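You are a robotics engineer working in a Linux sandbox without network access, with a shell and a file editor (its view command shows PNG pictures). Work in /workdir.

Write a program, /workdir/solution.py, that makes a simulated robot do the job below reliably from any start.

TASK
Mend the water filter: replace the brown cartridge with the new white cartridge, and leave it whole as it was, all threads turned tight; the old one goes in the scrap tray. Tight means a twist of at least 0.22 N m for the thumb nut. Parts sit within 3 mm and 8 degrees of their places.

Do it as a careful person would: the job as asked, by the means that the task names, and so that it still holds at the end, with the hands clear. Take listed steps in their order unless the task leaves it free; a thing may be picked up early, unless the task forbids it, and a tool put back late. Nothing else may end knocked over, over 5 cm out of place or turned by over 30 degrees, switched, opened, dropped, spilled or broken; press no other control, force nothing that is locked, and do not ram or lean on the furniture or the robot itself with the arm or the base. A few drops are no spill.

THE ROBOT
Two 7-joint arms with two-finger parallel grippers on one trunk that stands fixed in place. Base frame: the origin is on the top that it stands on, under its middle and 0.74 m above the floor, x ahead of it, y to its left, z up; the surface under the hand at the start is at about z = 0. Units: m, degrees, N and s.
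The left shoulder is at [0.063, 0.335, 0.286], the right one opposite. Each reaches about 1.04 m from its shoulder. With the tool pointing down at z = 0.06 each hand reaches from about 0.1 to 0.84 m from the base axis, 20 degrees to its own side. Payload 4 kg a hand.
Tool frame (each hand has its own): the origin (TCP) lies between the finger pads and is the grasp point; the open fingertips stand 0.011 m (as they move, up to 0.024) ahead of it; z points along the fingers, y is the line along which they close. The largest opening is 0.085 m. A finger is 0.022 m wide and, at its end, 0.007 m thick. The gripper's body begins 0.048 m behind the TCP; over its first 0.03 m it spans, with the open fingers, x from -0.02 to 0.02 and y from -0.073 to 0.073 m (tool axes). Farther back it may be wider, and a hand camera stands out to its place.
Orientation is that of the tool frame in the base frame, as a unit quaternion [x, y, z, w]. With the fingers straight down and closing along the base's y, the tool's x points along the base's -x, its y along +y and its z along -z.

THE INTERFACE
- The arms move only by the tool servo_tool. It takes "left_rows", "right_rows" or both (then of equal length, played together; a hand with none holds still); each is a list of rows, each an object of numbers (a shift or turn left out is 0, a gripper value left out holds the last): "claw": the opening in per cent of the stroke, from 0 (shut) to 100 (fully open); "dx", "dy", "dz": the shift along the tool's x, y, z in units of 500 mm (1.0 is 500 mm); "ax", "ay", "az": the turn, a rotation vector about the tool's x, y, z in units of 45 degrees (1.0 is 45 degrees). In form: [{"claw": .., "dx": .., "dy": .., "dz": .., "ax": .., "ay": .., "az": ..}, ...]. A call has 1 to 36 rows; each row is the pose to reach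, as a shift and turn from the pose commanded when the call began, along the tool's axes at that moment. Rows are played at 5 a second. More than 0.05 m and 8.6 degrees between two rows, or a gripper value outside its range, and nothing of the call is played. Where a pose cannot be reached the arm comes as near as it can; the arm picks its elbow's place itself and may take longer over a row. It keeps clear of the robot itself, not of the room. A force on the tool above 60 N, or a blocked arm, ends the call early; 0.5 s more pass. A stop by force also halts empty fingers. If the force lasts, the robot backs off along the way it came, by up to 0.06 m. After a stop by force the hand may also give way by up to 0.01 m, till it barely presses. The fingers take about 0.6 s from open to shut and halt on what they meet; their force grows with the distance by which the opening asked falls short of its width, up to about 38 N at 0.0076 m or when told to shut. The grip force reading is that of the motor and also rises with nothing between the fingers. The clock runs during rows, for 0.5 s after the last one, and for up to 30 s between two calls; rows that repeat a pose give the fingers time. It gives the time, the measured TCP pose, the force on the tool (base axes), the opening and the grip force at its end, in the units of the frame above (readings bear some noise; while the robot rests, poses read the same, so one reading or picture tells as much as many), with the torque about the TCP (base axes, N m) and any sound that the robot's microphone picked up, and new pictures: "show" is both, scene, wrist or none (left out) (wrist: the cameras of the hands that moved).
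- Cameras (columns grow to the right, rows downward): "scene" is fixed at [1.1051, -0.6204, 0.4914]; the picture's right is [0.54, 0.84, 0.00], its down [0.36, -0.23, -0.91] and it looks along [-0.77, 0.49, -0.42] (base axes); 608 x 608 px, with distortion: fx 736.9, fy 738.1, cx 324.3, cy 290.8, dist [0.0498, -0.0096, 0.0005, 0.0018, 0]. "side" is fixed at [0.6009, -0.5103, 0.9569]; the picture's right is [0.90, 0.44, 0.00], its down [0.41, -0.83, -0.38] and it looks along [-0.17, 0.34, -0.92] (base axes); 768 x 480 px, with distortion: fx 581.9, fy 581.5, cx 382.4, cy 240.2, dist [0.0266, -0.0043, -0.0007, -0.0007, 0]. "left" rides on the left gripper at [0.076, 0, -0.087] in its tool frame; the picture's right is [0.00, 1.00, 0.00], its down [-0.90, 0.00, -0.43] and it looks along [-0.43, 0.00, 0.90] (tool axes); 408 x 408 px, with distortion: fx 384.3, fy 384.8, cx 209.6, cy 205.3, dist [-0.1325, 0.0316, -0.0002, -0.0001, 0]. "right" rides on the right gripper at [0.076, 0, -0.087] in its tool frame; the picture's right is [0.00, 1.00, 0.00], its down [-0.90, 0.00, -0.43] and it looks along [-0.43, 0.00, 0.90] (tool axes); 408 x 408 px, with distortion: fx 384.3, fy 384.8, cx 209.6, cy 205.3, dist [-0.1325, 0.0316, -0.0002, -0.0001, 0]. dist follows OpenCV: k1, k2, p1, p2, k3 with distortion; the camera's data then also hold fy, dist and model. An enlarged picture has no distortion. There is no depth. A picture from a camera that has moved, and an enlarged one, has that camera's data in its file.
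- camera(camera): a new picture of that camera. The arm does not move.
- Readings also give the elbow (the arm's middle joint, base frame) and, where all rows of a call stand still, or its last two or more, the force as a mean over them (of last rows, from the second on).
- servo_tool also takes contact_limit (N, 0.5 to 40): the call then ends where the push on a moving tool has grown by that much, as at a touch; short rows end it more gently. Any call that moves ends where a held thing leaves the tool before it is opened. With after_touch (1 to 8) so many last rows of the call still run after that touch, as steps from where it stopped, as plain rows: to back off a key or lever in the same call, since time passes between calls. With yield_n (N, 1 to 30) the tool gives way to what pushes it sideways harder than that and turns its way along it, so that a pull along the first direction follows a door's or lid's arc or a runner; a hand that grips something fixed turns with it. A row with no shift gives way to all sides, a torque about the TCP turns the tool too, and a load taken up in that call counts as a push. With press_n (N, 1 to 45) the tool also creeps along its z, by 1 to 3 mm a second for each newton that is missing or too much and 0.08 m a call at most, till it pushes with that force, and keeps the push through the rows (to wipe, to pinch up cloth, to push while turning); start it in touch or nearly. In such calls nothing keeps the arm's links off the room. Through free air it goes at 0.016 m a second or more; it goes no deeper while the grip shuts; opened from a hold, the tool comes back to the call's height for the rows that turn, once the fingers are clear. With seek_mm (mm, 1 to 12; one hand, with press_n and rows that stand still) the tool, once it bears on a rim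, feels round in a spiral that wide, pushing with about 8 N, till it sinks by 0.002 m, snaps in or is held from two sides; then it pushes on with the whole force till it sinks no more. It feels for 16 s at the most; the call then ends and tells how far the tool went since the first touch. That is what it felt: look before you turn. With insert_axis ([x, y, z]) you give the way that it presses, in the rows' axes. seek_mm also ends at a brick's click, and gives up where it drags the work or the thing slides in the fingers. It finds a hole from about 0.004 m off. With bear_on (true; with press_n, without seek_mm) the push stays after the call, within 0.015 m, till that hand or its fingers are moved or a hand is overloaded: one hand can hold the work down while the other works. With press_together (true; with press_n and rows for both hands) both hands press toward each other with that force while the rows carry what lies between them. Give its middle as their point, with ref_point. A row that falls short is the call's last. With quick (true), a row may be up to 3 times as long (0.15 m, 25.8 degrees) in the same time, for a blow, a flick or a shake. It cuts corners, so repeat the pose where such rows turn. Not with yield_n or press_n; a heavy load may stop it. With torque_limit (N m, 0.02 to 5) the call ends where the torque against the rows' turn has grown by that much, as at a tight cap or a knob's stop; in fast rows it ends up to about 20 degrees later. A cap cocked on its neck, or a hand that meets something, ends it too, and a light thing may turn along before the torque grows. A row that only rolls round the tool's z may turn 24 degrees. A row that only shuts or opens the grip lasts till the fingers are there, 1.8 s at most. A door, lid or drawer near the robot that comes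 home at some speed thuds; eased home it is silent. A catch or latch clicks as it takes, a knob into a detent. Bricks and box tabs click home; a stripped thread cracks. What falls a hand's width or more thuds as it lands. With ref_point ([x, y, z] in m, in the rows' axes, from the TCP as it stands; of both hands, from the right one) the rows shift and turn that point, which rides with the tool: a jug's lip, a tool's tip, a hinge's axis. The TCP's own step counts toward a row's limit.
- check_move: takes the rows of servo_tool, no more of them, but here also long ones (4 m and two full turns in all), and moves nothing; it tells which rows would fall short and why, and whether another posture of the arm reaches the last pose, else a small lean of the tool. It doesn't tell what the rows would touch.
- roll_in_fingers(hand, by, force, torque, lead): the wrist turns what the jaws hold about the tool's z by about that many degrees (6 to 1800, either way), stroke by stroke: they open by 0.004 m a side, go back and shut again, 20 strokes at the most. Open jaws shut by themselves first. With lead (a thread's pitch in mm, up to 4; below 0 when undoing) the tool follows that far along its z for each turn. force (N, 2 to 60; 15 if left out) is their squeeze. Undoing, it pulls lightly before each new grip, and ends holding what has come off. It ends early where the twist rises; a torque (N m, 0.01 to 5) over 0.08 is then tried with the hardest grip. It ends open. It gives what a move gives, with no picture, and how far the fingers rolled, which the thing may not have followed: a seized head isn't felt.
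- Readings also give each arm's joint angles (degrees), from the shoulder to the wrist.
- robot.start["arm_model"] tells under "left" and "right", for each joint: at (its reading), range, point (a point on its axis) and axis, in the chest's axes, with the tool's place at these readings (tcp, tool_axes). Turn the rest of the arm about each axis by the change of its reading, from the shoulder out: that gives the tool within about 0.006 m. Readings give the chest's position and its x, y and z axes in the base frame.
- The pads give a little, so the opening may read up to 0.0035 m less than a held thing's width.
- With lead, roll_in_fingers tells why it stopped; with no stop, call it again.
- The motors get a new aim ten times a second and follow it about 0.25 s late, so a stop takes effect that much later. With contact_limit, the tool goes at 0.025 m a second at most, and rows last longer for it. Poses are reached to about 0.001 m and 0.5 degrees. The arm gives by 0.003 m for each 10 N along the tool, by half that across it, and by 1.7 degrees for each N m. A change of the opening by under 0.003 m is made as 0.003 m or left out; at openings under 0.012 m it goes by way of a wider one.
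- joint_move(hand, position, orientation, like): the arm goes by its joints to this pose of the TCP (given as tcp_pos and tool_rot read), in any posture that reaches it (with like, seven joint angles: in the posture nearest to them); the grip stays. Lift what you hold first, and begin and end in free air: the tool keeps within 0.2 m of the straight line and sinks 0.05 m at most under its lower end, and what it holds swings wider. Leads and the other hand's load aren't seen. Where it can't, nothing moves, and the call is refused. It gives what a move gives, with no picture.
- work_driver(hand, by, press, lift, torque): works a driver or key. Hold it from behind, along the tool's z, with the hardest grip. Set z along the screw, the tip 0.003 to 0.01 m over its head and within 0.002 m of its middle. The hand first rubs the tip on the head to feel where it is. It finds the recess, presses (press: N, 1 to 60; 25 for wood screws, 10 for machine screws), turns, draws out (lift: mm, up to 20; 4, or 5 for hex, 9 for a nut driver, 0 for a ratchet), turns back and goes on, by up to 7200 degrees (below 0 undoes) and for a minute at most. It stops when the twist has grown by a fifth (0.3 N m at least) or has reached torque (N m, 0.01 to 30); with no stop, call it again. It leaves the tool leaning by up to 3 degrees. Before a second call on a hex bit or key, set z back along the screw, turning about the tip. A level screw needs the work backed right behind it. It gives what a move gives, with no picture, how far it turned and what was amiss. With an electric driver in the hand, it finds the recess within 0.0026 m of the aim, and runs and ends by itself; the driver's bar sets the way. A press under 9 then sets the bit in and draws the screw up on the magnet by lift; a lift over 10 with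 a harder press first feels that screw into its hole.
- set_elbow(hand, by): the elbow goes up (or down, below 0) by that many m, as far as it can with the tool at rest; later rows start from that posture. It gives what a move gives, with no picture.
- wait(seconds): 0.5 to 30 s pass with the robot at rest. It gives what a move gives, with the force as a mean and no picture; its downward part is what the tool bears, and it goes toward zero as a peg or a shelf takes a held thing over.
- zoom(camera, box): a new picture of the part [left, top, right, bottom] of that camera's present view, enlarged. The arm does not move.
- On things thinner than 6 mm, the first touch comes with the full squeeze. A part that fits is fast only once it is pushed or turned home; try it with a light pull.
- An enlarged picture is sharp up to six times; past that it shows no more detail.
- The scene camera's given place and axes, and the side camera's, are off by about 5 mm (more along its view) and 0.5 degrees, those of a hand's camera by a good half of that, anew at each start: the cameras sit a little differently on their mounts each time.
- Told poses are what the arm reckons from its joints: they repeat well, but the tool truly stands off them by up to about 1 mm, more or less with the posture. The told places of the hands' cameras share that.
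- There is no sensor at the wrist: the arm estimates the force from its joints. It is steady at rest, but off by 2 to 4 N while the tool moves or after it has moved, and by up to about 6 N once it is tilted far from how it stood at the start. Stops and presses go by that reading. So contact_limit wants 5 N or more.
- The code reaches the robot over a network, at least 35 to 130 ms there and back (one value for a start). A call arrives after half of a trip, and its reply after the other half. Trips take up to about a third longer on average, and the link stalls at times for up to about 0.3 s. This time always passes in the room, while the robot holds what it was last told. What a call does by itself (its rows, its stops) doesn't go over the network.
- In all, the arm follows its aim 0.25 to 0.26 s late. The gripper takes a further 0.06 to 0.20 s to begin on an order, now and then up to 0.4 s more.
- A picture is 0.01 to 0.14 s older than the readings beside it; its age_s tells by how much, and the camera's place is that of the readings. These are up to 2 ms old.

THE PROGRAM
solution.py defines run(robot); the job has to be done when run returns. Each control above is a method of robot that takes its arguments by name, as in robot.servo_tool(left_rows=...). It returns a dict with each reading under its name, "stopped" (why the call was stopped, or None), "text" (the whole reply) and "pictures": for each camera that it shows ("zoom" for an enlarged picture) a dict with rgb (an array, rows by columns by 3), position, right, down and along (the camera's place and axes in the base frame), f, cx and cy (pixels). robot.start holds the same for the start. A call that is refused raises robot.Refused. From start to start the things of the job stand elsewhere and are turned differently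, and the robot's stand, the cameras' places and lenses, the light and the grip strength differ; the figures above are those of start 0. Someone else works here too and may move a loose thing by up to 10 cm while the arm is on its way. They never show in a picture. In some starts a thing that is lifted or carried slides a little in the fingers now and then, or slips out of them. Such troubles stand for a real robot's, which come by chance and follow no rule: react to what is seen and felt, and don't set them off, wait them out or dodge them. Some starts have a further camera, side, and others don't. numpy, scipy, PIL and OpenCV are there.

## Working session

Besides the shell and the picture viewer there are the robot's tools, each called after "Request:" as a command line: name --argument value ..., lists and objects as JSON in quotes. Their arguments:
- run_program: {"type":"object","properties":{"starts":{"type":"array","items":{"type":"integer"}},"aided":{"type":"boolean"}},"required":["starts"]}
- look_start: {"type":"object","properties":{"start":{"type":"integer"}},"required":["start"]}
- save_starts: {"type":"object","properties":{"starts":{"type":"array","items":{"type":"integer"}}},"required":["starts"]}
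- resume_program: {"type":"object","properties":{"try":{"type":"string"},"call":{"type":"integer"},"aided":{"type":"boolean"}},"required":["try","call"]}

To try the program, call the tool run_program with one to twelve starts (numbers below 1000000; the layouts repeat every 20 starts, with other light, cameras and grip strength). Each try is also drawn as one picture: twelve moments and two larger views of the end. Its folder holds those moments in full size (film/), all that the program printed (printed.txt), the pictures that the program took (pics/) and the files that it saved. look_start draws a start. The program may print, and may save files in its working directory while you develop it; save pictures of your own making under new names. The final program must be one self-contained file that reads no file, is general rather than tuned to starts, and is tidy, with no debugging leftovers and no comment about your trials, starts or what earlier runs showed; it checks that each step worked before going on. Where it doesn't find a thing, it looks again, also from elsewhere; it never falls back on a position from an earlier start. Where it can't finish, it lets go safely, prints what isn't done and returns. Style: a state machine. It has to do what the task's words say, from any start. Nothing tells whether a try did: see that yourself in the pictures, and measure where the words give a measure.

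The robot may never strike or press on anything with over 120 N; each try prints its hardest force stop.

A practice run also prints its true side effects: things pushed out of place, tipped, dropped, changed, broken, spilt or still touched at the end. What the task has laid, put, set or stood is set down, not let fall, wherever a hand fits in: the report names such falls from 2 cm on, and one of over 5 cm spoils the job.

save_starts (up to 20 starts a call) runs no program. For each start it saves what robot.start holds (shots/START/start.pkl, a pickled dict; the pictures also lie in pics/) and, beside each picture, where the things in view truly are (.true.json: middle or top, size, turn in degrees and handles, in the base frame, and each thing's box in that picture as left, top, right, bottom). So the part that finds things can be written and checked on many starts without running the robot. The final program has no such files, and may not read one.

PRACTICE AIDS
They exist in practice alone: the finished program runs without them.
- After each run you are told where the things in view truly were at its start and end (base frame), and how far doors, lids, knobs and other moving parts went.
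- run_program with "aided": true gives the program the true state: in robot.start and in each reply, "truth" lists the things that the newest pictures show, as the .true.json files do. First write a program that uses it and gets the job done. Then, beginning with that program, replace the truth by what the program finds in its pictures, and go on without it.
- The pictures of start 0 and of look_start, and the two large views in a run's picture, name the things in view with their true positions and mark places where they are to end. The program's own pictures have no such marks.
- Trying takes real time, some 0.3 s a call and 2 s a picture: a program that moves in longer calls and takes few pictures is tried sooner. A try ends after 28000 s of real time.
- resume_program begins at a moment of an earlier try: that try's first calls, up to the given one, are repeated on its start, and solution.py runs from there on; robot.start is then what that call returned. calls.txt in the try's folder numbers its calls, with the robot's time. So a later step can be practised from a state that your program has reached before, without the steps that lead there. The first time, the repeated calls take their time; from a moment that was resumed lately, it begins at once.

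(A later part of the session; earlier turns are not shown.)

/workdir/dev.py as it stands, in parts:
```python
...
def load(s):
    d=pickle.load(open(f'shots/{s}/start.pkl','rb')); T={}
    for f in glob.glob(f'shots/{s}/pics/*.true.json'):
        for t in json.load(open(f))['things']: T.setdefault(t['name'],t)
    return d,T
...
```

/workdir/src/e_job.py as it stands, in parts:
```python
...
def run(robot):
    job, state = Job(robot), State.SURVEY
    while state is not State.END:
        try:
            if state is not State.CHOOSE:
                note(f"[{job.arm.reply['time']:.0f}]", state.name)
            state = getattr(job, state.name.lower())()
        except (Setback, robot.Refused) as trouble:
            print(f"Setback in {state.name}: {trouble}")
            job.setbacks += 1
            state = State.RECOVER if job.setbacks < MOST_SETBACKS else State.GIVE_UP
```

```bash
cd /workdir; cat runs/*start124/notes.txt
```

```text
[0] SURVEY #0
search filter [ 0.443 -0.126  0.069] 0.70 1.00 0.68 #3
[19] CALIBRATE #3
filter 4 [ 443.5 -127.7    0.6] 0.66 1.00 #4
filter 4 [ 443.6 -127.6    0.6] 0.65 1.00 #5
mount [ 4.464e+02 -1.289e+02  1.000e-01] [ 1.9 -3.2  3.4] [-0.17  0.18  0.07] 0.69 #9
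[52] FIND #9
search white cartridge [ 0.732 -0.152  0.042] 0.75 1.00 0.95 #11
[55] UNSCREW #11
filter 4 [ 4.461e+02 -1.289e+02 -4.000e-01] 0.66 1.00 #12
pull 6.4 6.7 #12
pull 4.1 7.1 #12
pull 1.6 7.5 #12
hold thumb nut [ 2.7 -0.7 26.3] slant -0.3 was [ 0.  0. 28.] -0.0 0.99 1.00 #13
[210] PARK #13
option -0.73 [ 0.481 -0.317  0.026] yaw 2 z [-0.01  0.   -1.  ] #13
hold thumb nut [ 2.4 -0.7 26.6] slant -0.1 was [ 2.7 -0.7 26.3] -0.3 0.98 1.00 #15
touch [-0.1  0.6  0.7] #15
[224] TAKE_OFF #15
filter 3 [ 4.463e+02 -1.295e+02  4.000e-01] 0.66 1.00 #16
hold housing [ 2.4 -0.2 84. ] slant -0.1 was [ 0.   0.  85.7] 0.0 0.96 1.00 #17
[247] PARK #17
option -0.73 [ 0.314 -0.273  0.084] yaw 13 z [-0.    0.01 -1.  ] #17
hold housing [ 2.3 -0.3 84.2] slant -0.1 was [ 2.4 -0.2 84. ] -0.1 0.97 1.00 #19
touch [-0.4  0.1  1.1] #19
[259] TAKE_OFF #19
filter 2 [ 4.461e+02 -1.297e+02  4.000e-01] 0.69 1.00 #20
hold sealing collar [ 1.4 -0.6 24.3] slant -0.1 was [-0.2  0.  25.3] 0.1 0.99 1.00 #21
[280] PARK #21
option -0.73 [ 0.583 -0.269  0.024] yaw 7 z [-0.  0. -1.] #21
hold sealing collar [ 1.5 -0.6 24.2] slant -0.3 was [ 1.4 -0.6 24.3] -0.1 1.00 1.00 #23
touch [-0.2  0.4  1.4] #23
[292] TAKE_OFF #23
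filter 1 [ 446.3 -129.4    1. ] 0.73 1.00 #24
hold brown cartridge [-0.8 -0.2 69.6] slant 1.5 was [-0.4  0.  70.1] 0.1 1.00 0.24 #25
[312] DISCARD #25
option -1.2 [ 0.2   -0.14   0.074] yaw 54 z [ 0.  0. -1.] #25
hold brown cartridge [ 2.6 -0.1 68.4] slant -0.2 was [-0.4  0.  70.1] 0.1 1.00 0.05 #27
touch [ 0.1  1.  -0. ] #27
[324] FETCH #27
option 0.0 [ 0.729 -0.154  0.08 ] yaw 15 z [ 0.  0. -1.] #27
loose white cartridge [ 731.1 -152.5   51.7] [0. 0. 1.] 0.98 1.00 #28
hold white cartridge [ 1.8 -0.3 71. ] slant -0.5 was [-0.2  0.  69.6] -0.2 0.99 0.97 #29
[341] FIT #29
filter 0 [ 4.459e+02 -1.301e+02 -4.000e-01] 0.83 1.00 #30
tip [1.  0.3 0. ] 0.89 #31
hold white cartridge [ 1.5 -0.4 71.2] slant -0.4 was [ 1.8 -0.3 71. ] -0.5 0.99 0.12 #32
[346] PARK #32
option -0.59 [ 0.695 -0.265  0.071] yaw 6 z [-0.01  0.   -1.  ] #32
hold white cartridge [ 1.4 -0.3 71.2] slant -0.3 was [ 1.8 -0.3 71. ] -0.5 0.99 0.94 #34
touch [-0.4  0.4  2.2] #34
[359] FETCH #34
option 0.0 [ 0.696 -0.264  0.07 ] yaw 6 z [ 0.  0. -1.] #34
loose white cartridge [ 694.5 -264.3   41.2] [0. 0. 1.] 0.99 1.00 #35
hold white cartridge [ 1.5 -0.3 71.2] slant -0.0 was [ 0.1 -0.  69.9] 0.1 0.99 0.95 #36
[372] FIT #36
filter 0 [ 445.9 -130.1   -0.5] 0.83 1.00 #37
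tip [1.  0.2 0. ] 0.93 #38
hold white cartridge [ 1.4 -0.5 71.3] slant -0.0 was [ 1.5 -0.3 71.2] -0.0 1.00 0.19 #39
[378] PARK #39
option -0.59 [ 0.695 -0.265  0.071] yaw 6 z [-0.  0. -1.] #39
hold white cartridge [ 1.4 -0.3 71.2] slant 0.0 was [ 1.5 -0.3 71.2] -0.0 0.99 0.92 #41
touch [-0.5 -0.3  2.4] #41
[390] FETCH #41
option 0.0 [ 0.696 -0.264  0.07 ] yaw 6 z [ 0.  0. -1.] #41
loose white cartridge [ 694.4 -265.3   41.1] [0. 0. 1.] 0.99 1.00 #42
hold white cartridge [ 1.2 -0.4 71. ] slant 0.0 was [-0.5  0.  70.2] 0.1 0.99 0.97 #43
[401] FIT #43
filter 0 [ 445.7 -130.1   -0.7] 0.83 1.00 #44
tip [ 1.1  0.3 -0. ] 0.92 #45
hold white cartridge [ 1.2 -0.6 71.1] slant 0.0 was [ 1.2 -0.4 71. ] 0.0 0.99 0.14 #46
[407] PARK #46
option -0.59 [ 0.695 -0.261  0.071] yaw 6 z [ 0.  0. -1.] #46
hold white cartridge [ 1.2 -0.4 71.1] slant 0.1 was [ 1.2 -0.4 71. ] 0.0 0.99 0.97 #48
touch [0.1 0.4 2.2] #48
[420] FETCH #48
option 0.0 [ 0.696 -0.26   0.07 ] yaw 6 z [ 0.  0. -1.] #48
loose white cartridge [ 694.8 -260.5   41.2] [0. 0. 1.] 0.99 1.00 #49
hold white cartridge [ 1.4 -0.1 70.9] slant -0.0 was [-0.2  0.  70. ] 0.1 0.99 1.00 #50
[433] FIT #50
filter 0 [ 445.8 -130.1   -0.6] 0.80 1.00 #51
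tip [ 1.   0.2 -0. ] 0.89 #52
hold white cartridge [ 1.3 -0.3 71. ] slant -0.1 was [ 1.4 -0.1 70.9] -0.0 1.00 0.06 #53
[438] PARK #53
option -0.59 [ 0.695 -0.261  0.071] yaw 6 z [-0.    0.01 -1.  ] #53
hold white cartridge [ 1.2 -0.1 71. ] slant 0.0 was [ 1.4 -0.1 70.9] -0.0 0.99 0.93 #55
touch [0.5 0.2 2.2] #55
[451] FETCH #55
option 0.0 [ 0.696 -0.26   0.07 ] yaw 6 z [ 0.  0. -1.] #55
loose white cartridge [ 695.4 -260.6   41.1] [0. 0. 1.] 0.99 1.00 #56
hold white cartridge [ 2.3 -0.4 70.8] slant -0.7 was [ 0.6 -0.  69.8] -0.5 0.99 0.98 #57
[466] FIT #57
filter 0 [ 4.458e+02 -1.301e+02 -3.000e-01] 0.85 1.00 #58
tip [0.9 0.1 0. ] 0.94 #59
hold white cartridge [ 2.2 -0.6 71. ] slant -0.7 was [ 2.3 -0.4 70.8] -0.7 0.99 0.10 #60
[471] PARK #60
option -0.59 [ 0.695 -0.265  0.071] yaw 6 z [-0.01  0.   -1.  ] #60
hold white cartridge [ 2.2 -0.4 70.9] slant -0.6 was [ 2.3 -0.4 70.8] -0.7 0.99 0.93 #62
touch [0.  0.5 2.5] #62
[484] FETCH #62
option 0.0 [ 0.696 -0.264  0.07 ] yaw 6 z [ 0.  0. -1.] #62
loose white cartridge [ 694.  -264.5   41.2] [0. 0. 1.] 0.99 1.00 #63
hold white cartridge [ 1.6 -0.3 71.4] slant -0.1 was [-0.   0.  70.3] 0.0 0.99 0.98 #64
[498] FIT #64
filter 0 [ 445.8 -130.1   -0.5] 0.84 1.00 #65
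tip [ 1.1  0.3 -0. ] 0.90 #66
hold white cartridge [ 1.5 -0.5 71.4] slant -0.1 was [ 1.6 -0.3 71.4] -0.1 1.00 0.06 #67
[505] PARK #67
option -0.59 [ 0.695 -0.265  0.071] yaw 6 z [-0.    0.01 -1.  ] #67
hold white cartridge [ 1.5 -0.3 71.4] slant -0.1 was [ 1.6 -0.3 71.4] -0.1 1.00 0.90 #69
touch [0.2 0.6 2.2] #69
[518] FETCH #69
option 0.0 [ 0.696 -0.264  0.07 ] yaw 6 z [ 0.  0. -1.] #69
loose white cartridge [ 694.7 -264.8   41.1] [0. 0. 1.] 0.99 1.00 #70
hold white cartridge [ 1.1 -0.2 70.4] slant -0.2 was [-0.5  0.  69.6] -0.1 0.99 0.95 #71
[532] FIT #71
filter 0 [ 445.8 -129.9   -0.7] 0.81 1.00 #72
tip [ 1.   0.2 -0. ] 0.92 #73
hold white cartridge [ 1.  -0.4 70.5] slant -0.2 was [ 1.1 -0.2 70.4] -0.2 0.99 0.12 #74
[537] PARK #74
option -0.59 [ 0.695 -0.261  0.07 ] yaw 6 z [-0.    0.01 -1.  ] #74
hold white cartridge [ 1.  -0.2 70.4] slant -0.2 was [ 1.1 -0.2 70.4] -0.2 0.99 0.87 #76
touch [ 1.  -0.1  2.3] #76
[550] FETCH #76
option 0.0 [ 0.696 -0.26   0.07 ] yaw 6 z [ 0.  0. -1.] #76
loose white cartridge [ 694.7 -260.2   41.2] [0. 0. 1.] 0.99 1.00 #77
hold white cartridge [ 2.3 -0.  70.2] slant -0.2 was [ 0.4 -0.  69.8] -0.1 0.99 0.99 #78
[564] FIT #78
filter 0 [ 446.  -130.2   -0.6] 0.82 1.00 #79
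tip [ 1.   0.2 -0. ] 0.89 #80
hold white cartridge [ 2.2 -0.2 70.4] slant -0.2 was [ 2.3 -0.  70.2] -0.2 0.99 0.06 #81
[570] PARK #81
option -0.59 [ 0.694 -0.265  0.07 ] yaw 6 z [-0.    0.01 -1.  ] #81
hold white cartridge [ 2.2 -0.  70.4] slant -0.2 was [ 2.3 -0.  70.2] -0.2 0.99 0.87 #83
touch [-0.3 -0.7  2.3] #83
[583] FETCH #83
option 0.0 [ 0.696 -0.264  0.07 ] yaw 6 z [ 0.  0. -1.] #83
loose white cartridge [ 694.1 -265.5   41. ] [0. 0. 1.] 1.00 1.00 #84
hold white cartridge [ 2.4 -0.2 71. ] slant -0.6 was [ 0.7  0.  70.2] -0.5 0.99 0.97 #85
[597] FIT #85
filter 0 [ 445.9 -130.1   -0.5] 0.84 1.00 #86
tip [1.  0.2 0. ] 0.95 #87
hold white cartridge [ 2.3 -0.4 71.2] slant -0.7 was [ 2.4 -0.2 71. ] -0.6 0.99 0.15 #88
[602] PARK #88
option -0.59 [ 0.695 -0.265  0.071] yaw 6 z [-0.01  0.01 -1.  ] #88
hold white cartridge [ 2.3 -0.2 71.1] slant -0.6 was [ 2.4 -0.2 71. ] -0.6 0.98 0.97 #90
touch [ 0.1 -0.1  2.3] #90
[615] FETCH #90
option 0.0 [ 0.696 -0.264  0.07 ] yaw 6 z [ 0.  0. -1.] #90
loose white cartridge [ 694.1 -264.9   41.2] [0. 0. 1.] 1.00 1.00 #91
hold white cartridge [ 1.9 -0.2 71.2] slant -0.1 was [ 0.3 -0.  70.3] 0.0 0.99 0.97 #92
[628] FIT #92
filter 0 [ 445.7 -130.2   -0.5] 0.85 1.00 #93
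tip [ 1.1  0.3 -0. ] 0.89 #94
hold white cartridge [ 1.8 -0.4 71.3] slant -0.1 was [ 1.9 -0.2 71.2] -0.1 0.99 0.24 #95
[634] PARK #95
option -0.59 [ 0.694 -0.265  0.071] yaw 6 z [-0.    0.01 -1.  ] #95
hold white cartridge [ 1.8 -0.2 71.2] slant -0.1 was [ 1.9 -0.2 71.2] -0.1 0.99 0.88 #97
touch [ 0.3 -0.1  2. ] #97
[648] FETCH #97
option 0.0 [ 0.696 -0.264  0.07 ] yaw 6 z [ 0.  0. -1.] #97
loose white cartridge [ 695.1 -265.4   41.2] [0. 0. 1.] 1.00 1.00 #98
hold white cartridge [ 1.3 -0.4 70.6] slant -0.1 was [ 0.   0.  69.7] 0.0 0.99 0.97 #99
[662] FIT #99
filter 0 [ 445.6 -130.    -0.6] 0.83 1.00 #100
tip [ 1.1  0.3 -0. ] 0.90 #101
hold white cartridge [ 1.2 -0.6 70.8] slant -0.2 was [ 1.3 -0.4 70.6] -0.1 0.99 0.14 #102
[668] PARK #102
option -0.59 [ 0.695 -0.265  0.071] yaw 6 z [-0.  0. -1.] #102
hold white cartridge [ 1.2 -0.4 70.7] slant -0.1 was [ 1.3 -0.4 70.6] -0.1 0.99 0.96 #104
touch [0.2 0.4 2.2] #104
[680] FETCH #104
option 0.0 [ 0.696 -0.264  0.07 ] yaw 6 z [ 0.  0. -1.] #104
loose white cartridge [ 694.7 -264.4   41.2] [0. 0. 1.] 0.99 1.00 #105
hold white cartridge [ 1.2 -0.5 70.8] slant -0.4 was [-0.2 -0.  69.9] -0.2 0.99 0.97 #106
[695] FIT #106
filter 0 [ 445.9 -130.3   -0.7] 0.83 1.00 #107
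tip [ 1.   0.2 -0. ] 0.95 #108
hold white cartridge [ 1.1 -0.7 71. ] slant -0.4 was [ 1.2 -0.5 70.8] -0.4 0.99 0.17 #109
[700] PARK #109
option -0.59 [ 0.695 -0.265  0.071] yaw 6 z [-0.01  0.   -1.  ] #109
hold white cartridge [ 1.1 -0.4 70.9] slant -0.3 was [ 1.2 -0.5 70.8] -0.4 1.00 0.94 #111
touch [ 0.1 -0.2  2.3] #111
[713] FETCH #111
option 0.0 [ 0.696 -0.264  0.07 ] yaw 6 z [ 0.  0. -1.] #111
loose white cartridge [ 694.3 -265.1   41.1] [0. 0. 1.] 0.99 1.00 #112
hold white cartridge [ 1.4 -0.  71.3] slant 0.0 was [-0.2  0.  70.3] 0.1 0.99 0.93 #113
[728] FIT #113
filter 0 [ 445.8 -130.3   -0.8] 0.82 1.00 #114
tip [ 1.   0.3 -0. ] 0.91 #115
hold white cartridge [ 1.3 -0.2 71.4] slant -0.0 was [ 1.4 -0.  71.3] 0.0 1.00 0.08 #116
[733] PARK #116
option -0.59 [ 0.695 -0.265  0.071] yaw 6 z [-0.    0.01 -1.  ] #116
hold white cartridge [ 1.3 -0.  71.3] slant 0.0 was [ 1.4 -0.  71.3] 0.0 1.00 0.91 #118
touch [0.5 0.3 2.3] #118
[747] FETCH #118
option 0.0 [ 0.696 -0.264  0.07 ] yaw 6 z [ 0.  0. -1.] #118
loose white cartridge [ 695.2 -264.3   41.1] [0. 0. 1.] 1.00 1.00 #119
hold white cartridge [ 0.4 -0.6 70.8] slant 0.3 was [-0.5 -0.  69.9] 0.3 0.99 0.96 #120
[761] FIT #120
filter 0 [ 445.7 -130.1   -0.5] 0.83 1.00 #121
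tip [ 1.1  0.3 -0. ] 0.91 #122
hold white cartridge [ 0.3 -0.8 70.9] slant 0.2 was [ 0.4 -0.6 70.8] 0.3 0.99 0.10 #123
[766] PARK #123
option -0.59 [ 0.695 -0.261  0.071] yaw 6 z [ 0.  0. -1.] #123
hold white cartridge [ 0.3 -0.5 70.8] slant 0.3 was [ 0.4 -0.6 70.8] 0.3 1.00 0.94 #125
touch [-0.1  0.3  2. ] #125
[779] FETCH #125
option 0.0 [ 0.696 -0.26   0.07 ] yaw 6 z [ 0.  0. -1.] #125
loose white cartridge [ 694.9 -261.1   41.1] [0. 0. 1.] 0.99 1.00 #126
hold white cartridge [ 1.3 -0.2 71.3] slant -0.1 was [-0.1  0.  70.4] 0.0 0.99 0.98 #127
[791] FIT #127
filter 0 [ 445.9 -130.2   -0.5] 0.84 1.00 #128
tip [ 1.   0.2 -0. ] 0.90 #129
hold white cartridge [ 1.2 -0.4 71.4] slant -0.1 was [ 1.3 -0.2 71.3] -0.1 1.00 0.06 #130
[796] PARK #130
option -0.59 [ 0.695 -0.265  0.071] yaw 6 z [-0.    0.01 -1.  ] #130
hold white cartridge [ 1.3 -0.2 71.4] slant -0.0 was [ 1.3 -0.2 71.3] -0.1 0.99 0.96 #132
touch [-0.1  0.5  2.1] #132
[809] FETCH #132
option 0.0 [ 0.696 -0.264  0.07 ] yaw 6 z [ 0.  0. -1.] #132
loose white cartridge [ 695.  -264.3   41.2] [0. 0. 1.] 0.99 1.00 #133
hold white cartridge [ 0.9 -0.4 71.1] slant -0.1 was [-0.6 -0.  70.3] 0.0 0.99 0.98 #134
[823] FIT #134
filter 0 [ 445.6 -130.1   -0.6] 0.79 1.00 #135
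tip [1.  0.3 0. ] 0.93 #136
hold white cartridge [ 0.9 -0.6 71.3] slant -0.1 was [ 0.9 -0.4 71.1] -0.1 1.00 0.14 #137
[829] PARK #137
option -0.59 [ 0.695 -0.265  0.071] yaw 6 z [-0.  0. -1.] #137
hold white cartridge [ 0.9 -0.3 71.2] slant -0.0 was [ 0.9 -0.4 71.1] -0.1 0.99 0.95 #139
touch [0.3 0.3 2.1] #139
[842] FETCH #139
option 0.0 [ 0.696 -0.264  0.07 ] yaw 6 z [ 0.  0. -1.] #139
loose white cartridge [ 695.3 -264.9   41.3] [0. 0. 1.] 1.00 1.00 #140
hold white cartridge [ 1.5 -0.3 71.3] slant 0.0 was [ 0.4  0.  70.2] 0.1 0.99 0.97 #141
[856] FIT #141
filter 0 [ 446.  -130.2   -0.6] 0.84 1.00 #142
tip [ 1.   0.3 -0. ] 0.93 #143
hold white cartridge [ 1.3 -0.5 71.4] slant 0.0 was [ 1.5 -0.3 71.3] 0.0 0.99 0.11 #144
[861] PARK #144
option -0.59 [ 0.695 -0.261  0.071] yaw 6 z [ 0.  0. -1.] #144
hold white cartridge [ 1.4 -0.3 71.3] slant 0.1 was [ 1.5 -0.3 71.3] 0.0 0.99 0.93 #146
touch [-0.5 -0.1  2.3] #146
[874] FETCH #146
option 0.0 [ 0.696 -0.26   0.07 ] yaw 6 z [ 0.  0. -1.] #146
loose white cartridge [ 694.5 -260.9   41.2] [0. 0. 1.] 1.00 1.00 #147
hold white cartridge [ 1.7 -0.3 71.2] slant -0.2 was [ 0.4  0.  70.1] -0.1 0.99 0.98 #148
[886] FIT #148
filter 0 [ 4.458e+02 -1.301e+02 -4.000e-01] 0.84 1.00 #149
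tip [0.9 0.3 0. ] 0.91 #150
hold white cartridge [ 1.5 -0.5 71.5] slant -0.3 was [ 1.7 -0.3 71.2] -0.2 0.99 0.10 #151
[892] PARK #151
option -0.59 [ 0.695 -0.265  0.071] yaw 6 z [-0.  0. -1.] #151
hold white cartridge [ 1.6 -0.2 71.3] slant -0.2 was [ 1.7 -0.3 71.2] -0.2 0.99 0.92 #153
touch [-0.3  0.4  2.1] #153
[904] FETCH #153
option 0.0 [ 0.696 -0.264  0.07 ] yaw 6 z [ 0.  0. -1.] #153
loose white cartridge [ 694.5 -264.6   41.2] [0. 0. 1.] 0.99 1.00 #154
hold white cartridge [ 1.4  0.5 71. ] slant 0.0 was [-0.1  0.  70.3] 0.1 1.00 0.99 #155
[919] FIT #155
filter 0 [ 445.9 -130.4   -0.7] 0.80 1.00 #156
tip [ 1.1  0.3 -0. ] 0.93 #157
hold white cartridge [ 1.3  0.3 71.2] slant -0.0 was [ 1.4  0.5 71. ] 0.0 0.98 0.09 #158
[924] PARK #158
option -0.58 [ 0.695 -0.261  0.071] yaw 6 z [-0.    0.02 -1.  ] #158
hold white cartridge [ 1.3  0.5 71. ] slant 0.1 was [ 1.4  0.5 71. ] 0.0 0.99 0.96 #160
touch [0.6 0.6 2.4] #160
[937] FETCH #160
option 0.0 [ 0.696 -0.26   0.07 ] yaw 6 z [ 0.  0. -1.] #160
loose white cartridge [ 695.1 -260.    41.2] [0. 0. 1.] 0.99 1.00 #161
hold white cartridge [ 1.1 -0.4 70.9] slant -0.3 was [-0.1 -0.  70.1] -0.2 0.99 0.94 #162
[952] FIT #162
filter 0 [ 4.456e+02 -1.300e+02 -4.000e-01] 0.81 1.00 #163
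tip [1.  0.2 0. ] 0.95 #164
hold white cartridge [ 1.  -0.6 71.2] slant -0.4 was [ 1.1 -0.4 70.9] -0.3 0.99 0.17 #165
[957] PARK #165
option -0.59 [ 0.695 -0.261  0.071] yaw 6 z [-0.01  0.   -1.  ] #165
hold white cartridge [ 1.  -0.3 71. ] slant -0.3 was [ 1.1 -0.4 70.9] -0.3 0.99 0.74 #167
touch [0.3 0.3 2.2] #167
[970] FETCH #167
option 0.0 [ 0.696 -0.26   0.07 ] yaw 6 z [ 0.  0. -1.] #167
loose white cartridge [ 694.4 -260.6   41.2] [0. 0. 1.] 0.98 1.00 #168
hold white cartridge [ 1.8  0.1 70.5] slant -0.2 was [ 0.2  0.  69.6] -0.1 0.99 0.99 #169
[984] FIT #169
filter 0 [ 445.7 -130.2   -0.6] 0.84 1.00 #170
tip [ 1.   0.3 -0. ] 0.89 #171
hold white cartridge [ 1.7 -0.1 70.7] slant -0.2 was [ 1.8  0.1 70.5] -0.2 0.99 0.06 #172
[989] PARK #172
option -0.59 [ 0.695 -0.265  0.07 ] yaw 6 z [-0.    0.01 -1.  ] #172
hold white cartridge [ 1.7  0.1 70.5] slant -0.1 was [ 1.8  0.1 70.5] -0.2 1.00 0.87 #174
touch [0.6 0.5 2.2] #174
[1002] FETCH #174
option 0.0 [ 0.696 -0.264  0.07 ] yaw 6 z [ 0.  0. -1.] #174
loose white cartridge [ 694.9 -263.7   41.1] [0. 0. 1.] 0.99 1.00 #175
hold white cartridge [ 0.4 -0.4 70.6] slant 0.2 was [-0.2 -0.  69.7] 0.2 1.00 0.92 #176
[1017] FIT #176
filter 0 [ 445.7 -130.1   -0.7] 0.79 1.00 #177
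< truncated lines 299-6351 >
...-0.2 1.00 0.87 #3709
touch [ 0.1 -0.2  2.1] #3709
[17192] FETCH #3709
option 0.0 [ 0.696 -0.264  0.07 ] yaw 6 z [ 0.  0. -1.] #3709
loose white cartridge [ 694.6 -265.3   41.2] [0. 0. 1.] 0.99 1.00 #3710
hold white cartridge [ 2.  -0.3 70.7] slant -0.4 was [ 0.7  0.  69.8] -0.3 0.99 0.96 #3711
[17206] FIT #3711
filter 0 [ 446.  -130.2   -0.5] 0.86 1.00 #3712
tip [1.  0.2 0. ] 0.93 #3713
hold white cartridge [ 1.9 -0.6 70.9] slant -0.4 was [ 2.  -0.3 70.7] -0.4 0.99 0.03 #3714
[17211] PARK #3714
option -0.59 [ 0.695 -0.265  0.071] yaw 6 z [-0.01  0.   -1.  ] #3714
hold white cartridge [ 1.8 -0.3 70.8] slant -0.4 was [ 2.  -0.3 70.7] -0.4 0.99 0.92 #3716
touch [-0.3  0.2  2.1] #3716
[17224] FETCH #3716
option 0.0 [ 0.696 -0.264  0.07 ] yaw 6 z [ 0.  0. -1.] #3716
loose white cartridge [ 694.7 -264.6   41.4] [0. 0. 1.] 1.00 1.00 #3717
hold white cartridge [ 1.6 -0.2 71.1] slant -0.3 was [-0.3  0.  70. ] -0.3 0.99 0.96 #3718
[17239] FIT #3718
filter 0 [ 4.460e+02 -1.299e+02 -4.000e-01] 0.82 1.00 #3719
tip [1.  0.1 0. ] 0.94 #3720
hold white cartridge [ 1.4 -0.4 71.4] slant -0.4 was [ 1.6 -0.2 71.1] -0.3 0.99 0.08 #3721
[17244] PARK #3721
option -0.59 [ 0.695 -0.265  0.071] yaw 6 z [-0.01  0.01 -1.  ] #3721
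hold white cartridge [ 1.4 -0.2 71.3] slant -0.3 was [ 1.6 -0.2 71.1] -0.3 1.00 0.88 #3723
touch [0.4 0.3 2.1] #3723
[17256] FETCH #3723
option 0.0 [ 0.696 -0.264  0.07 ] yaw 6 z [ 0.  0. -1.] #3723
loose white cartridge [ 695.3 -264.7   41.2] [0. 0. 1.] 0.99 1.00 #3724
hold white cartridge [ 1.5 -0.7 70.9] slant 0.1 was [ 0.  -0.  70.1] 0.2 0.99 0.98 #3725
[17271] FIT #3725
filter 0 [ 445.7 -130.4   -0.5] 0.82 1.00 #3726
tip [ 1.1  0.2 -0. ] 0.93 #3727
hold white cartridge [ 1.4 -0.9 71.2] slant 0.0 was [ 1.5 -0.7 70.9] 0.1 0.98 0.08 #3728
[17276] PARK #3728
option -0.59 [ 0.694 -0.261  0.071] yaw 6 z [ 0. -0. -1.] #3728
hold white cartridge [ 1.4 -0.7 71.2] slant 0.1 was [ 1.5 -0.7 70.9] 0.1 1.00 0.97 #3730
touch [0.4 0.3 2.1] #3730
[17289] FETCH #3730
option 0.0 [ 0.696 -0.26   0.07 ] yaw 6 z [ 0.  0. -1.] #3730
loose white cartridge [ 695.  -260.3   41.3] [0. 0. 1.] 0.99 1.00 #3731
hold white cartridge [ 1.9 -0.3 70.4] slant -0.0 was [ 0.2  0.  69.1] 0.1 0.99 0.91 #3732
[17303] FIT #3732
filter 0 [ 446.  -130.2   -0.6] 0.85 1.00 #3733
tip [ 1.   0.2 -0. ] 0.90 #3734
hold white cartridge [ 1.7 -0.5 70.6] slant -0.1 was [ 1.9 -0.3 70.4] -0.0 1.00 0.06 #3735
[17308] PARK #3735
option -0.59 [ 0.694 -0.265  0.07 ] yaw 6 z [-0.    0.01 -1.  ] #3735
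hold white cartridge [ 1.8 -0.3 70.5] slant 0.0 was [ 1.9 -0.3 70.4] -0.0 0.99 0.83 #3737
touch [-0.2  0.2  2.2] #3737
[17321] FETCH #3737
option 0.0 [ 0.696 -0.264  0.07 ] yaw 6 z [ 0.  0. -1.] #3737
loose white cartridge [ 694.6 -264.5   41.2] [0. 0. 1.] 0.99 1.00 #3738
hold white cartridge [ 1.  -0.2 70.9] slant -0.5 was [-0.2  0.  69.9] -0.4 1.00 0.98 #3739
[17336] FIT #3739
filter 0 [ 445.7 -130.1   -0.5] 0.84 1.00 #3740
tip [1.  0.2 0. ] 0.94 #3741
hold white cartridge [ 0.8 -0.4 71.1] slant -0.5 was [ 1.  -0.2 70.9] -0.5 0.99 0.08 #3742
[17341] PARK #3742
option -0.59 [ 0.696 -0.265  0.071] yaw 6 z [-0.01  0.01 -1.  ] #3742
hold white cartridge [ 0.8 -0.2 71. ] slant -0.4 was [ 1.  -0.2 70.9] -0.5 1.00 0.96 #3744
touch [0.2 0.6 2.1] #3744
[17354] FETCH #3744
option 0.0 [ 0.696 -0.264  0.07 ] yaw 6 z [ 0.  0. -1.] #3744
loose white cartridge [ 694.6 -264.6   41.3] [0. 0. 1.] 0.99 1.00 #3745
hold white cartridge [ 1.  -0.4 70.9] slant 0.1 was [-0.4  0.  70. ] 0.1 0.99 0.96 #3746
[17365] FIT #3746
filter 0 [ 445.9 -130.1   -0.5] 0.81 1.00 #3747
tip [1.1 0.2 0. ] 0.93 #3748
hold white cartridge [ 0.9 -0.6 71.2] slant -0.0 was [ 1.  -0.4 70.9] 0.1 0.99 0.07 #3749
[17370] PARK #3749
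option -0.59 [ 0.695 -0.261  0.071] yaw 6 z [ 0.  0. -1.] #3749
hold white cartridge [ 0.9 -0.4 71.1] slant 0.0 was [ 1.  -0.4 70.9] 0.1 0.99 0.96 #3751
touch [0.2 0.2 2. ] #3751
[17383] FETCH #3751
option 0.0 [ 0.696 -0.26   0.07 ] yaw 6 z [ 0.  0. -1.] #3751
loose white cartridge [ 695.  -260.5   41.2] [0. 0. 1.] 1.00 1.00 #3752
hold white cartridge [ 1.6  0.1 71. ] slant -0.0 was [ 0.  0. 70.] 0.1 0.99 0.99 #3753
[17397] FIT #3753
filter 0 [ 445.7 -129.9   -0.6] 0.82 1.00 #3754
tip [ 1.   0.2 -0. ] 0.91 #3755
hold white cartridge [ 1.5 -0.2 71.3] slant -0.1 was [ 1.6  0.1 71. ] -0.0 0.99 0.11 #3756
[17402] PARK #3756
option -0.59 [ 0.694 -0.261  0.071] yaw 6 z [-0.    0.01 -1.  ] #3756
hold white cartridge [ 1.5  0.1 71.2] slant -0.0 was [ 1.6  0.1 71. ] -0.0 0.99 0.96 #3758
touch [0.1 0.4 2.3] #3758
[17415] FETCH #3758
option 0.0 [ 0.696 -0.26   0.07 ] yaw 6 z [ 0.  0. -1.] #3758
loose white cartridge [ 694.9 -260.6   41.2] [0. 0. 1.] 0.99 1.00 #3759
hold white cartridge [ 1.4 -0.3 71.1] slant 0.0 was [-0.1  0.  70.1] 0.1 0.99 0.85 #3760
[17430] FIT #3760
filter 0 [ 445.9 -130.1   -0.6] 0.83 1.00 #3761
tip [ 1.1  0.2 -0. ] 0.90 #3762
hold white cartridge [ 1.3 -0.5 71.4] slant -0.0 was [ 1.4 -0.3 71.1] 0.0 1.00 0.06 #3763
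[17435] PARK #3763
option -0.59 [ 0.695 -0.261  0.071] yaw 6 z [-0.    0.01 -1.  ] #3763
hold white cartridge [ 1.3 -0.3 71.3] slant 0.0 was [ 1.4 -0.3 71.1] 0.0 0.99 0.91 #3765
touch [ 0.3 -0.2  2.1] #3765
[17448] FETCH #3765
option 0.0 [ 0.696 -0.26   0.07 ] yaw 6 z [ 0.  0. -1.] #3765
loose white cartridge [ 695.  -261.2   41.1] [0. 0. 1.] 0.99 1.00 #3766
hold white cartridge [ 1.4 -0.4 71.4] slant -0.3 was [ 0.1  0.  70.8] -0.4 0.99 0.97 #3767
[17462] FIT #3767
filter 0 [ 446.1 -130.1   -0.6] 0.84 1.00 #3768
tip [1.  0.2 0. ] 0.93 #3769
hold white cartridge [ 1.3 -0.6 71.7] slant -0.4 was [ 1.4 -0.4 71.4] -0.3 0.98 0.13 #3770
[17467] PARK #3770
option -0.59 [ 0.695 -0.265  0.071] yaw 6 z [-0.01  0.   -1.  ] #3770
hold white cartridge [ 1.3 -0.4 71.5] slant -0.3 was [ 1.4 -0.4 71.4] -0.3 0.99 0.93 #3772
touch [0.1 0.9 2. ] #3772
[17480] FETCH #3772
option 0.0 [ 0.696 -0.264  0.07 ] yaw 6 z [ 0.  0. -1.] #3772
loose white cartridge [ 694.8 -264.2   41.3] [0. 0. 1.] 0.99 1.00 #3773
hold white cartridge [ 1.2 -0.3 71.3] slant 0.3 was [-0.2 -0.  70.6] 0.2 0.99 0.92 #3774
[17495] FIT #3774
filter 0 [ 446.  -130.2   -0.7] 0.81 1.00 #3775
tip [ 1.1  0.2 -0. ] 0.90 #3776
hold white cartridge [ 1.1 -0.5 71.7] slant 0.2 was [ 1.2 -0.3 71.3] 0.3 0.99 0.11 #3777
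[17500] PARK #3777
option -0.59 [ 0.694 -0.265  0.071] yaw 6 z [ 0.    0.01 -1.  ] #3777
hold white cartridge [ 1.1 -0.3 71.6] slant 0.3 was [ 1.2 -0.3 71.3] 0.3 0.99 0.89 #3779
touch [ 0.1 -0.   2.3] #3779
[17513] FETCH #3779
option 0.0 [ 0.696 -0.264  0.07 ] yaw 6 z [ 0.  0. -1.] #3779
loose white cartridge [ 694.8 -265.1   41.3] [0. 0. 1.] 0.99 1.00 #3780
hold white cartridge [ 1.8 -0.6 70.9] slant -0.1 was [ 0.3  0.  70. ] -0.1 0.99 0.99 #3781
[17524] FIT #3781
filter 0 [ 445.8 -130.    -0.6] 0.83 1.00 #3782
tip [1.1 0.2 0. ] 0.92 #3783
hold white cartridge [ 1.7 -0.8 71.2] slant -0.2 was [ 1.8 -0.6 70.9] -0.1 0.99 0.10 #3784
[17529] PARK #3784
option -0.6 [ 0.694 -0.261  0.071] yaw 6 z [-0. -0. -1.] #3784
hold white cartridge [ 1.7 -0.6 71.1] slant -0.1 was [ 1.8 -0.6 70.9] -0.1 0.99 0.74 #3786
touch [-0.5  0.3  2. ] #3786
[17542] FETCH #3786
option 0.0 [ 0.696 -0.26   0.07 ] yaw 6 z [ 0.  0. -1.] #3786
loose white cartridge [ 694.4 -261.    41.3] [0. 0. 1.] 0.99 1.00 #3787
hold white cartridge [ 1.6 -0.2 71.3] slant 0.3 was [ 0.3  0.  70.3] 0.3 0.99 0.99 #3788
[17557] FIT #3788
filter 0 [ 445.6 -130.2   -0.6] 0.83 1.00 #3789
tip [ 1.1  0.2 -0. ] 0.91 #3790
hold white cartridge [ 1.5 -0.4 71.7] slant 0.2 was [ 1.6 -0.2 71.3] 0.3 1.00 0.09 #3791
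[17562] PARK #3791
option -0.59 [ 0.694 -0.265  0.071] yaw 6 z [ 0.    0.01 -1.  ] #3791
hold white cartridge [ 1.5 -0.2 71.6] slant 0.3 was [ 1.6 -0.2 71.3] 0.3 0.99 0.92 #3793
touch [-0.5 -0.1  2.1] #3793
[17575] FETCH #3793
option 0.0 [ 0.696 -0.264  0.07 ] yaw 6 z [ 0.  0. -1.] #3793
loose white cartridge [ 694.6 -265.1   41.2] [0. 0. 1.] 0.99 1.00 #3794
hold white cartridge [ 1.3 -0.5 70.5] slant 0.0 was [-0.   0.  69.7] 0.1 0.99 0.97 #3795
[17590] FIT #3795
filter 0 [ 4.460e+02 -1.301e+02 -4.000e-01] 0.83 1.00 #3796
tip [ 1.   0.1 -0. ] 0.94 #3797
hold white cartridge [ 1.2 -0.7 70.8] slant -0.0 was [ 1.3 -0.5 70.5] 0.0 0.99 0.07 #3798
[17595] PARK #3798
option -0.59 [ 0.695 -0.265  0.071] yaw 6 z [ 0.  0. -1.] #3798
hold white cartridge [ 1.2 -0.5 70.7] slant 0.0 was [ 1.3 -0.5 70.5] 0.0 1.00 0.93 #3800
touch [0.1 0.2 2. ] #3800
[17608] FETCH #3800
option 0.0 [ 0.696 -0.264  0.07 ] yaw 6 z [ 0.  0. -1.] #3800
loose white cartridge [ 695.2 -264.8   41.2] [0. 0. 1.] 0.99 1.00 #3801
hold white cartridge [ 0.7 -0.2 71. ] slant -0.2 was [-0.7  0.  69.9] -0.1 0.98 0.98 #3802
[17622] FIT #3802
filter 0 [ 445.8 -130.    -0.7] 0.82 1.00 #3803
tip [1.1 0.2 0. ] 0.92 #3804
hold white cartridge [ 0.6 -0.4 71.3] slant -0.3 was [ 0.7 -0.2 71. ] -0.2 0.99 0.02 #3805
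[17627] PARK #3805
option -0.59 [ 0.696 -0.261  0.071] yaw 6 z [-0.    0.01 -1.  ] #3805
hold white cartridge [ 0.6 -0.2 71.2] slant -0.2 was [ 0.7 -0.2 71. ] -0.2 1.00 0.94 #3807
touch [ 0.3 -0.   2.1] #3807
[17639] FETCH #3807
option 0.0 [ 0.696 -0.26   0.07 ] yaw 6 z [ 0.  0. -1.] #3807
loose white cartridge [ 695.  -261.    41.2] [0. 0. 1.] 0.99 1.00 #3808
hold white cartridge [ 2.3 -0.6 71.2] slant -0.1 was [ 0.6 -0.  70.1] -0.1 0.99 0.98 #3809
[17654] FIT #3809
filter 0 [ 4.461e+02 -1.301e+02 -3.000e-01] 0.84 1.00 #3810
tip [0.8 0.1 0. ] 0.93 #3811
hold white cartridge [ 2.1 -0.9 71.5] slant -0.2 was [ 2.3 -0.6 71.2] -0.1 0.98 0.04 #3812
[17659] PARK #3812
option -0.6 [ 0.694 -0.265  0.071] yaw 6 z [-0. -0. -1.] #3812
hold white cartridge [ 2.1 -0.7 71.4] slant -0.1 was [ 2.3 -0.6 71.2] -0.1 0.99 0.94 #3814
touch [-0.3  0.4  2. ] #3814
[17672] FETCH #3814
option 0.0 [ 0.696 -0.264  0.07 ] yaw 6 z [ 0.  0. -1.] #3814
loose white cartridge [ 694.3 -264.9   41.2] [0. 0. 1.] 0.99 1.00 #3815
hold white cartridge [ 1.1 -0.3 71. ] slant 0.1 was [-0.4  0.  70.3] 0.2 1.00 0.95 #3816
[17686] FIT #3816
filter 0 [ 445.6 -130.1   -0.8] 0.83 1.00 #3817
tip [ 1.3  0.3 -0. ] 0.91 #3818
hold white cartridge [ 1.  -0.5 71.3] slant 0.1 was [ 1.1 -0.3 71. ] 0.1 0.99 0.17 #3819
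[17691] PARK #3819
option -0.59 [ 0.695 -0.265  0.071] yaw 6 z [ 0.    0.01 -1.  ] #3819
hold white cartridge [ 1.  -0.2 71.2] slant 0.1 was [ 1.1 -0.3 71. ] 0.1 1.00 0.96 #3821
touch [0.  0.1 2.3] #3821
[17705] FETCH #3821
option 0.0 [ 0.696 -0.264  0.07 ] yaw 6 z [ 0.  0. -1.] #3821
loose white cartridge [ 695.  -264.4   41.1] [0. 0. 1.] 0.99 1.00 #3822
hold white cartridge [ 1.5 -0.4 70.6] slant -0.0 was [ 0.1  0.  69.9] 0.0 0.99 0.97 #3823
[17714] FIT #3823
filter 0 [ 4.458e+02 -1.301e+02 -3.000e-01] 0.81 1.00 #3824
tip [ 0.9  0.2 -0. ] 0.90 #3825
hold white cartridge [ 1.4 -0.6 71. ] slant -0.1 was [ 1.5 -0.4 70.6] -0.0 0.99 0.14 #3826
[17719] PARK #3826
option -0.59 [ 0.695 -0.261  0.071] yaw 6 z [-0.  0. -1.] #3826
hold white cartridge [ 1.4 -0.4 70.9] slant -0.1 was [ 1.5 -0.4 70.6] -0.0 1.00 0.91 #3828
touch [-0.2 -0.2  2.2] #3828
[17732] FETCH #3828
option 0.0 [ 0.696 -0.26   0.07 ] yaw 6 z [ 0.  0. -1.] #3828
loose white cartridge [ 694.6 -261.3   41.4] [0. 0. 1.] 0.98 1.00 #3829
hold white cartridge [ 1.6 -0.3 70.9] slant -0.1 was [-0.1  0.  69.8] 0.0 0.99 0.92 #3830
[17745] FIT #3830
filter 0 [ 445.8 -130.2   -0.7] 0.83 1.00 #3831
tip [ 1.1  0.2 -0. ] 0.92 #3832
hold white cartridge [ 1.5 -0.6 71.2] slant -0.2 was [ 1.6 -0.3 70.9] -0.1 0.98 0.18 #3833
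[17751] PARK #3833
option -0.59 [ 0.695 -0.265  0.071] yaw 6 z [-0.  0. -1.] #3833
hold white cartridge [ 1.5 -0.3 71.1] slant -0.1 was [ 1.6 -0.3 70.9] -0.1 1.00 0.92 #3835
touch [0.1 0.  2.1] #3835
[17763] FETCH #3835
option 0.0 [ 0.696 -0.264  0.07 ] yaw 6 z [ 0.  0. -1.] #3835
loose white cartridge [ 694.8 -264.8   41.2] [0. 0. 1.] 0.99 1.00 #3836
hold white cartridge [ 0.9 -0.4 70.2] slant -0.1 was [-0.3  0.  69.3] -0.1 0.99 0.96 #3837
[17778] FIT #3837
filter 0 [ 445.9 -130.    -0.5] 0.81 1.00 #3838
tip [1.  0.2 0. ] 0.92 #3839
hold white cartridge [ 0.7 -0.6 70.5] slant -0.2 was [ 0.9 -0.4 70.2] -0.1 0.99 0.05 #3840
[17783] PARK #3840
option -0.59 [ 0.695 -0.261  0.07 ] yaw 6 z [-0.  0. -1.] #3840
hold white cartridge [ 0.8 -0.4 70.4] slant -0.1 was [ 0.9 -0.4 70.2] -0.1 1.00 0.94 #3842
touch [ 0.  -0.5  2.1] #3842
[17796] FETCH #3842
option 0.0 [ 0.696 -0.26   0.07 ] yaw 6 z [ 0.  0. -1.] #3842
loose white cartridge [ 694.8 -260.8   41.1] [0. 0. 1.] 0.99 1.00 #3843
hold white cartridge [ 2.  -0.4 71.5] slant -0.2 was [-0.  -0.  70.8] -0.0 0.99 0.96 #3844
[17810] FIT #3844
filter 0 [ 445.7 -130.1   -0.5] 0.87 1.00 #3845
tip [1.  0.1 0. ] 0.91 #3846
hold white cartridge [ 1.8 -0.6 71.9] slant -0.3 was [ 2.  -0.4 71.5] -0.2 0.99 0.10 #3847
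[17816] PARK #3847
option -0.59 [ 0.694 -0.265  0.072] yaw 6 z [-0.  0. -1.] #3847
hold white cartridge [ 1.8 -0.3 71.8] slant -0.2 was [ 2.  -0.4 71.5] -0.2 0.99 0.94 #3849
touch [0.1 0.2 2. ] #3849
[17829] FETCH #3849
option 0.0 [ 0.696 -0.264  0.07 ] yaw 6 z [ 0.  0. -1.] #3849
loose white cartridge [ 694.9 -264.5   41.1] [0. 0. 1.] 0.99 1.00 #3850
hold white cartridge [ 1.5 -0.4 71.2] slant 0.1 was [-0.   0.  70.2] 0.1 0.99 0.99 #3851
[17842] FIT #3851
filter 0 [ 445.8 -130.    -0.6] 0.84 1.00 #3852
tip [ 1.   0.2 -0. ] 0.92 #3853
hold white cartridge [ 1.4 -0.6 71.6] slant 0.0 was [ 1.5 -0.4 71.2] 0.1 0.99 0.12 #3854
[17847] PARK #3854
option -0.59 [ 0.694 -0.261  0.071] yaw 6 z [ 0.  0. -1.] #3854
hold white cartridge [ 1.4 -0.3 71.4] slant 0.1 was [ 1.5 -0.4 71.2] 0.1 1.00 0.90 #3856
touch [0.1 0.5 2. ] #3856
[17860] FETCH #3856
option 0.0 [ 0.696 -0.26   0.07 ] yaw 6 z [ 0.  0. -1.] #3856
loose white cartridge [ 695.2 -260.4   41.2] [0. 0. 1.] 0.99 1.00 #3857
hold white cartridge [ 1.5 -0.1 71.4] slant 0.0 was [-0.3  0.  70.4] 0.1 0.99 0.80 #3858
[17875] FIT #3858
filter 0 [ 445.8 -130.2   -0.5] 0.83 1.00 #3859
tip [ 1.1  0.2 -0. ] 0.90 #3860
hold white cartridge [ 1.4 -0.3 71.6] slant -0.1 was [ 1.5 -0.1 71.4] 0.0 1.00 0.05 #3861
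[17880] PARK #3861
option -0.59 [ 0.695 -0.265  0.071] yaw 6 z [-0.    0.01 -1.  ] #3861
hold white cartridge [ 1.4 -0.1 71.5] slant 0.0 was [ 1.5 -0.1 71.4] 0.0 0.99 0.84 #3863
touch [-0.1  0.2  2.1] #3863
[17893] FETCH #3863
option 0.0 [ 0.696 -0.264  0.07 ] yaw 6 z [ 0.  0. -1.] #3863
loose white cartridge [ 694.9 -264.6   41.1] [0. 0. 1.] 0.99 1.00 #3864
hold white cartridge [ 1.4 -0.2 70.7] slant 0.2 was [-0.   0.  69.7] 0.2 0.99 0.96 #3865
[17907] FIT #3865
filter 0 [ 445.6 -130.3   -0.7] 0.81 1.00 #3866
tip [ 1.1  0.3 -0. ] 0.91 #3867
hold white cartridge [ 1.2 -0.4 70.9] slant 0.1 was [ 1.4 -0.2 70.7] 0.2 1.00 0.08 #3868
[17912] PARK #3868
option -0.59 [ 0.694 -0.265  0.071] yaw 6 z [ 0.    0.01 -1.  ] #3868
hold white cartridge [ 1.3 -0.2 70.8] slant 0.2 was [ 1.4 -0.2 70.7] 0.2 0.99 0.94 #3870
touch [-0.3  0.7  2. ] #3870
[17925] FETCH #3870
option 0.0 [ 0.696 -0.264  0.07 ] yaw 6 z [ 0.  0. -1.] #3870
loose white cartridge [ 694.8 -264.    41.2] [0. 0. 1.] 1.00 1.00 #3871
hold white cartridge [ 1.4  0.1 71.4] slant 0.2 was [-0.3  0.  70.5] 0.4 0.99 0.96 #3872
[17940] FIT #3872
```

```bash
cd /workdir; df -h . | tail -1; du -sh runs/013_*; python3 - <<'E'
import pickle,os,glob
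for s,n in (('124',45),('120',60)):
    p=f'runs/013_start{s}/log.pkl'; L=[]
    with open(p,'rb') as f:
        for _ in range(n): L.append(pickle.load(f))
    with open(p,'wb') as f:
        for l in L: pickle.dump(l,f)
    for g in glob.glob(f'runs/013_start{s}/pics/*'):
        if int(os.path.basename(g).split('_')[0])>300: os.remove(g)
    t=open(f'runs/013_start{s}/notes.txt').readlines()[:110]; open(f'runs/013_start{s}/notes.txt','w').writelines(t)
E
grep -n -E "^\[|Setback|search|seat|on rod" runs/013_start129/notes.txt | cut -d: -f2- | cut -c1-90 | awk '{printf "%s | ", $0} END {print ""}' | sed 's/Setback in/\nSetback in/g' | sed -E 's/\[[0-9]+\] (FIT|PARK|FETCH) #[0-9]+ \| /\1 /g' | cut -c1-620; sed -n 41,56p runs/013_start120/notes.txt | cut -c1-130
```

```text
/dev/vda        252G  4.9G   77G   7% /
1.5G	runs/013_start120
1.6G	runs/013_start124
132M	runs/013_start129
[0] SURVEY #0 | search filter [ 0.479 -0.173  0.063] 0.74 1.00 0.69 #3 | [14] CALIBRATE #3 | [48] FIND #11 | search white cartridge [ 0.838 -0.146  0.042] 0.81 1.00 0.96 #13 | [51] UNSCREW #13 | PARK [227] TAKE_OFF #17 | PARK [262] TAKE_OFF #21 | PARK [288] TAKE_OFF #25 | [310] DISCARD #27 | FETCH PARK FETCH PARK FETCH PARK FETCH PARK FETCH PARK 
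Setback in PARK: stopped in row 4 (right hand): the held thing left the tool; the commande | [441] RECOVER #47 | [444] FIND #47 | on rod white cartridge [-4.1  2.   1.9] 0.20 0.54 #48 | search white cartridge [ 0.742 -0.246  0.041] 0.80 1.00 0.99 #50 | FETCH FIT PARK FETCH FIT PARK FETCH FIT PARK FETCH 
Setback in FETCH: stopped in row 5 (right hand): the held thing left the tool; the command | [572] RECOVER #72 | [575] FIND #72 | on rod white cartridge [-3.5  0.5  2. ] 0.17 0.52 #73 | search white cartridge [ 0.458 -0.087  0.023] 0.62 0.44 0.51 #75 | FETCH [592] FIND #77 | on rod white cartridge [-4.5  2.8  1.2] 0.20 0.37 #78 | search white cartridge [ 0.409 -0.345  0.041] 0.77 1.00 0.95 #81 | FETCH FIT PARK FETCH FIT PARK FETCH 
Setback in FETCH: stopped in row 5 (right hand): the held thing left the tool; the command | [692] RECOVER #96 | [695] FIND #96 | on rod white cartridge [-3.5  2.9  2.4] 0.17 0.64 #97 | search white cartridge [ 0.419 -0.328  0.041] 0.74 1.00 0.96 #100 | FETCH FIT PARK FETCH FIT PARK FETCH FIT PARK FETCH FIT PARK FETCH FIT PARK FETCH FIT seat white cartridge 97.0 [0.1 0.4 1.5] True #140 | 
Setback in FIT: the white cartridge did not go down to its seat #140 | [897] RECOVER #140 | FIT PARK FETCH FIT PARK FETCH FIT PARK FETCH FIT PARK FETCH FIT PARK FETCH FIT PARK FETCH FIT PARK FETCH FIT PARK FETCH FIT PARK FETCH FIT PARK FETCH FIT PARK FETCH FIT PARK FETCH FIT PARK FETCH FIT PARK FETCH FIT PARK FETCH 
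Setback in FETCH: stopped in row 5 (right hand): the held thing left the tool; the command | [1370] RECOVER #244 | [1373] FIND #244 | on rod white cartridge [-3.5  2.8  1.4] 0.21 0.43 #245 | search white cartridge [ 0.616 -0.342  0.023] 0.59 0.52 0.61 #247 | FETCH [1403] FIND #253 | on rod white cartridge [-3.7  2.5  1. ] 0.16 0.57 #254 | search white cartridge [ 0.419 -0.328  0.041] 0.78 1.00 0.95 #257 | FETCH FIT PARK FETCH FIT PARK FETCH FIT PARK FETCH FIT 
Setback in FIT: stopped in row 4 (right hand): the held thing left the tool; the commanded | [1537] GIVE_UP #280 | 
[338] FETCH #35
option 1.31 [ 0.682 -0.172  0.037] yaw 80 z [ 0.11 -0.51 -0.85] #35
loose white cartridge [ 683.9 -199.    20.1] [0.08 1.   0.  ] 0.99 1.00 #36
hold white cartridge [-53.7   1.1  46.2] slant 60.1 was [-51.8  -0.   46. ] 59.9 0.99 1.00 #37
[354] PARK #37
option -0.43 [ 0.256 -0.277  0.07 ] yaw 78 z [ 0.18  0.85 -0.5 ] #37
hold white cartridge [-53.1   0.9  45.9] slant 59.8 was [-53.7   1.1  46.2] 60.1 0.99 1.00 #39
touch [-0.8  0.1  2.8] #39
[370] FETCH #39
option 1.15 [ 0.265 -0.265  0.069] yaw -12 z [-0.49  0.1  -0.87] #39
loose white cartridge [ 260.9 -261.2   40.6] [0. 0. 1.] 0.97 1.00 #40
hold white cartridge [29.9  2.1 61.8] slant -30.2 was [30.1 -0.  61.7] -30.3 0.99 1.00 #41
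[389] PARK #41
option -0.63 [ 0.277 -0.302  0.068] yaw 8 z [-0.5  -0.05 -0.86] #41
hold white cartridge [29.6  2.1 62.1] slant -30.2 was [29.9  2.1 61.8] -30.2 0.99 0.99 #43
touch [ 0.1 -0.8  2.4] #43
```

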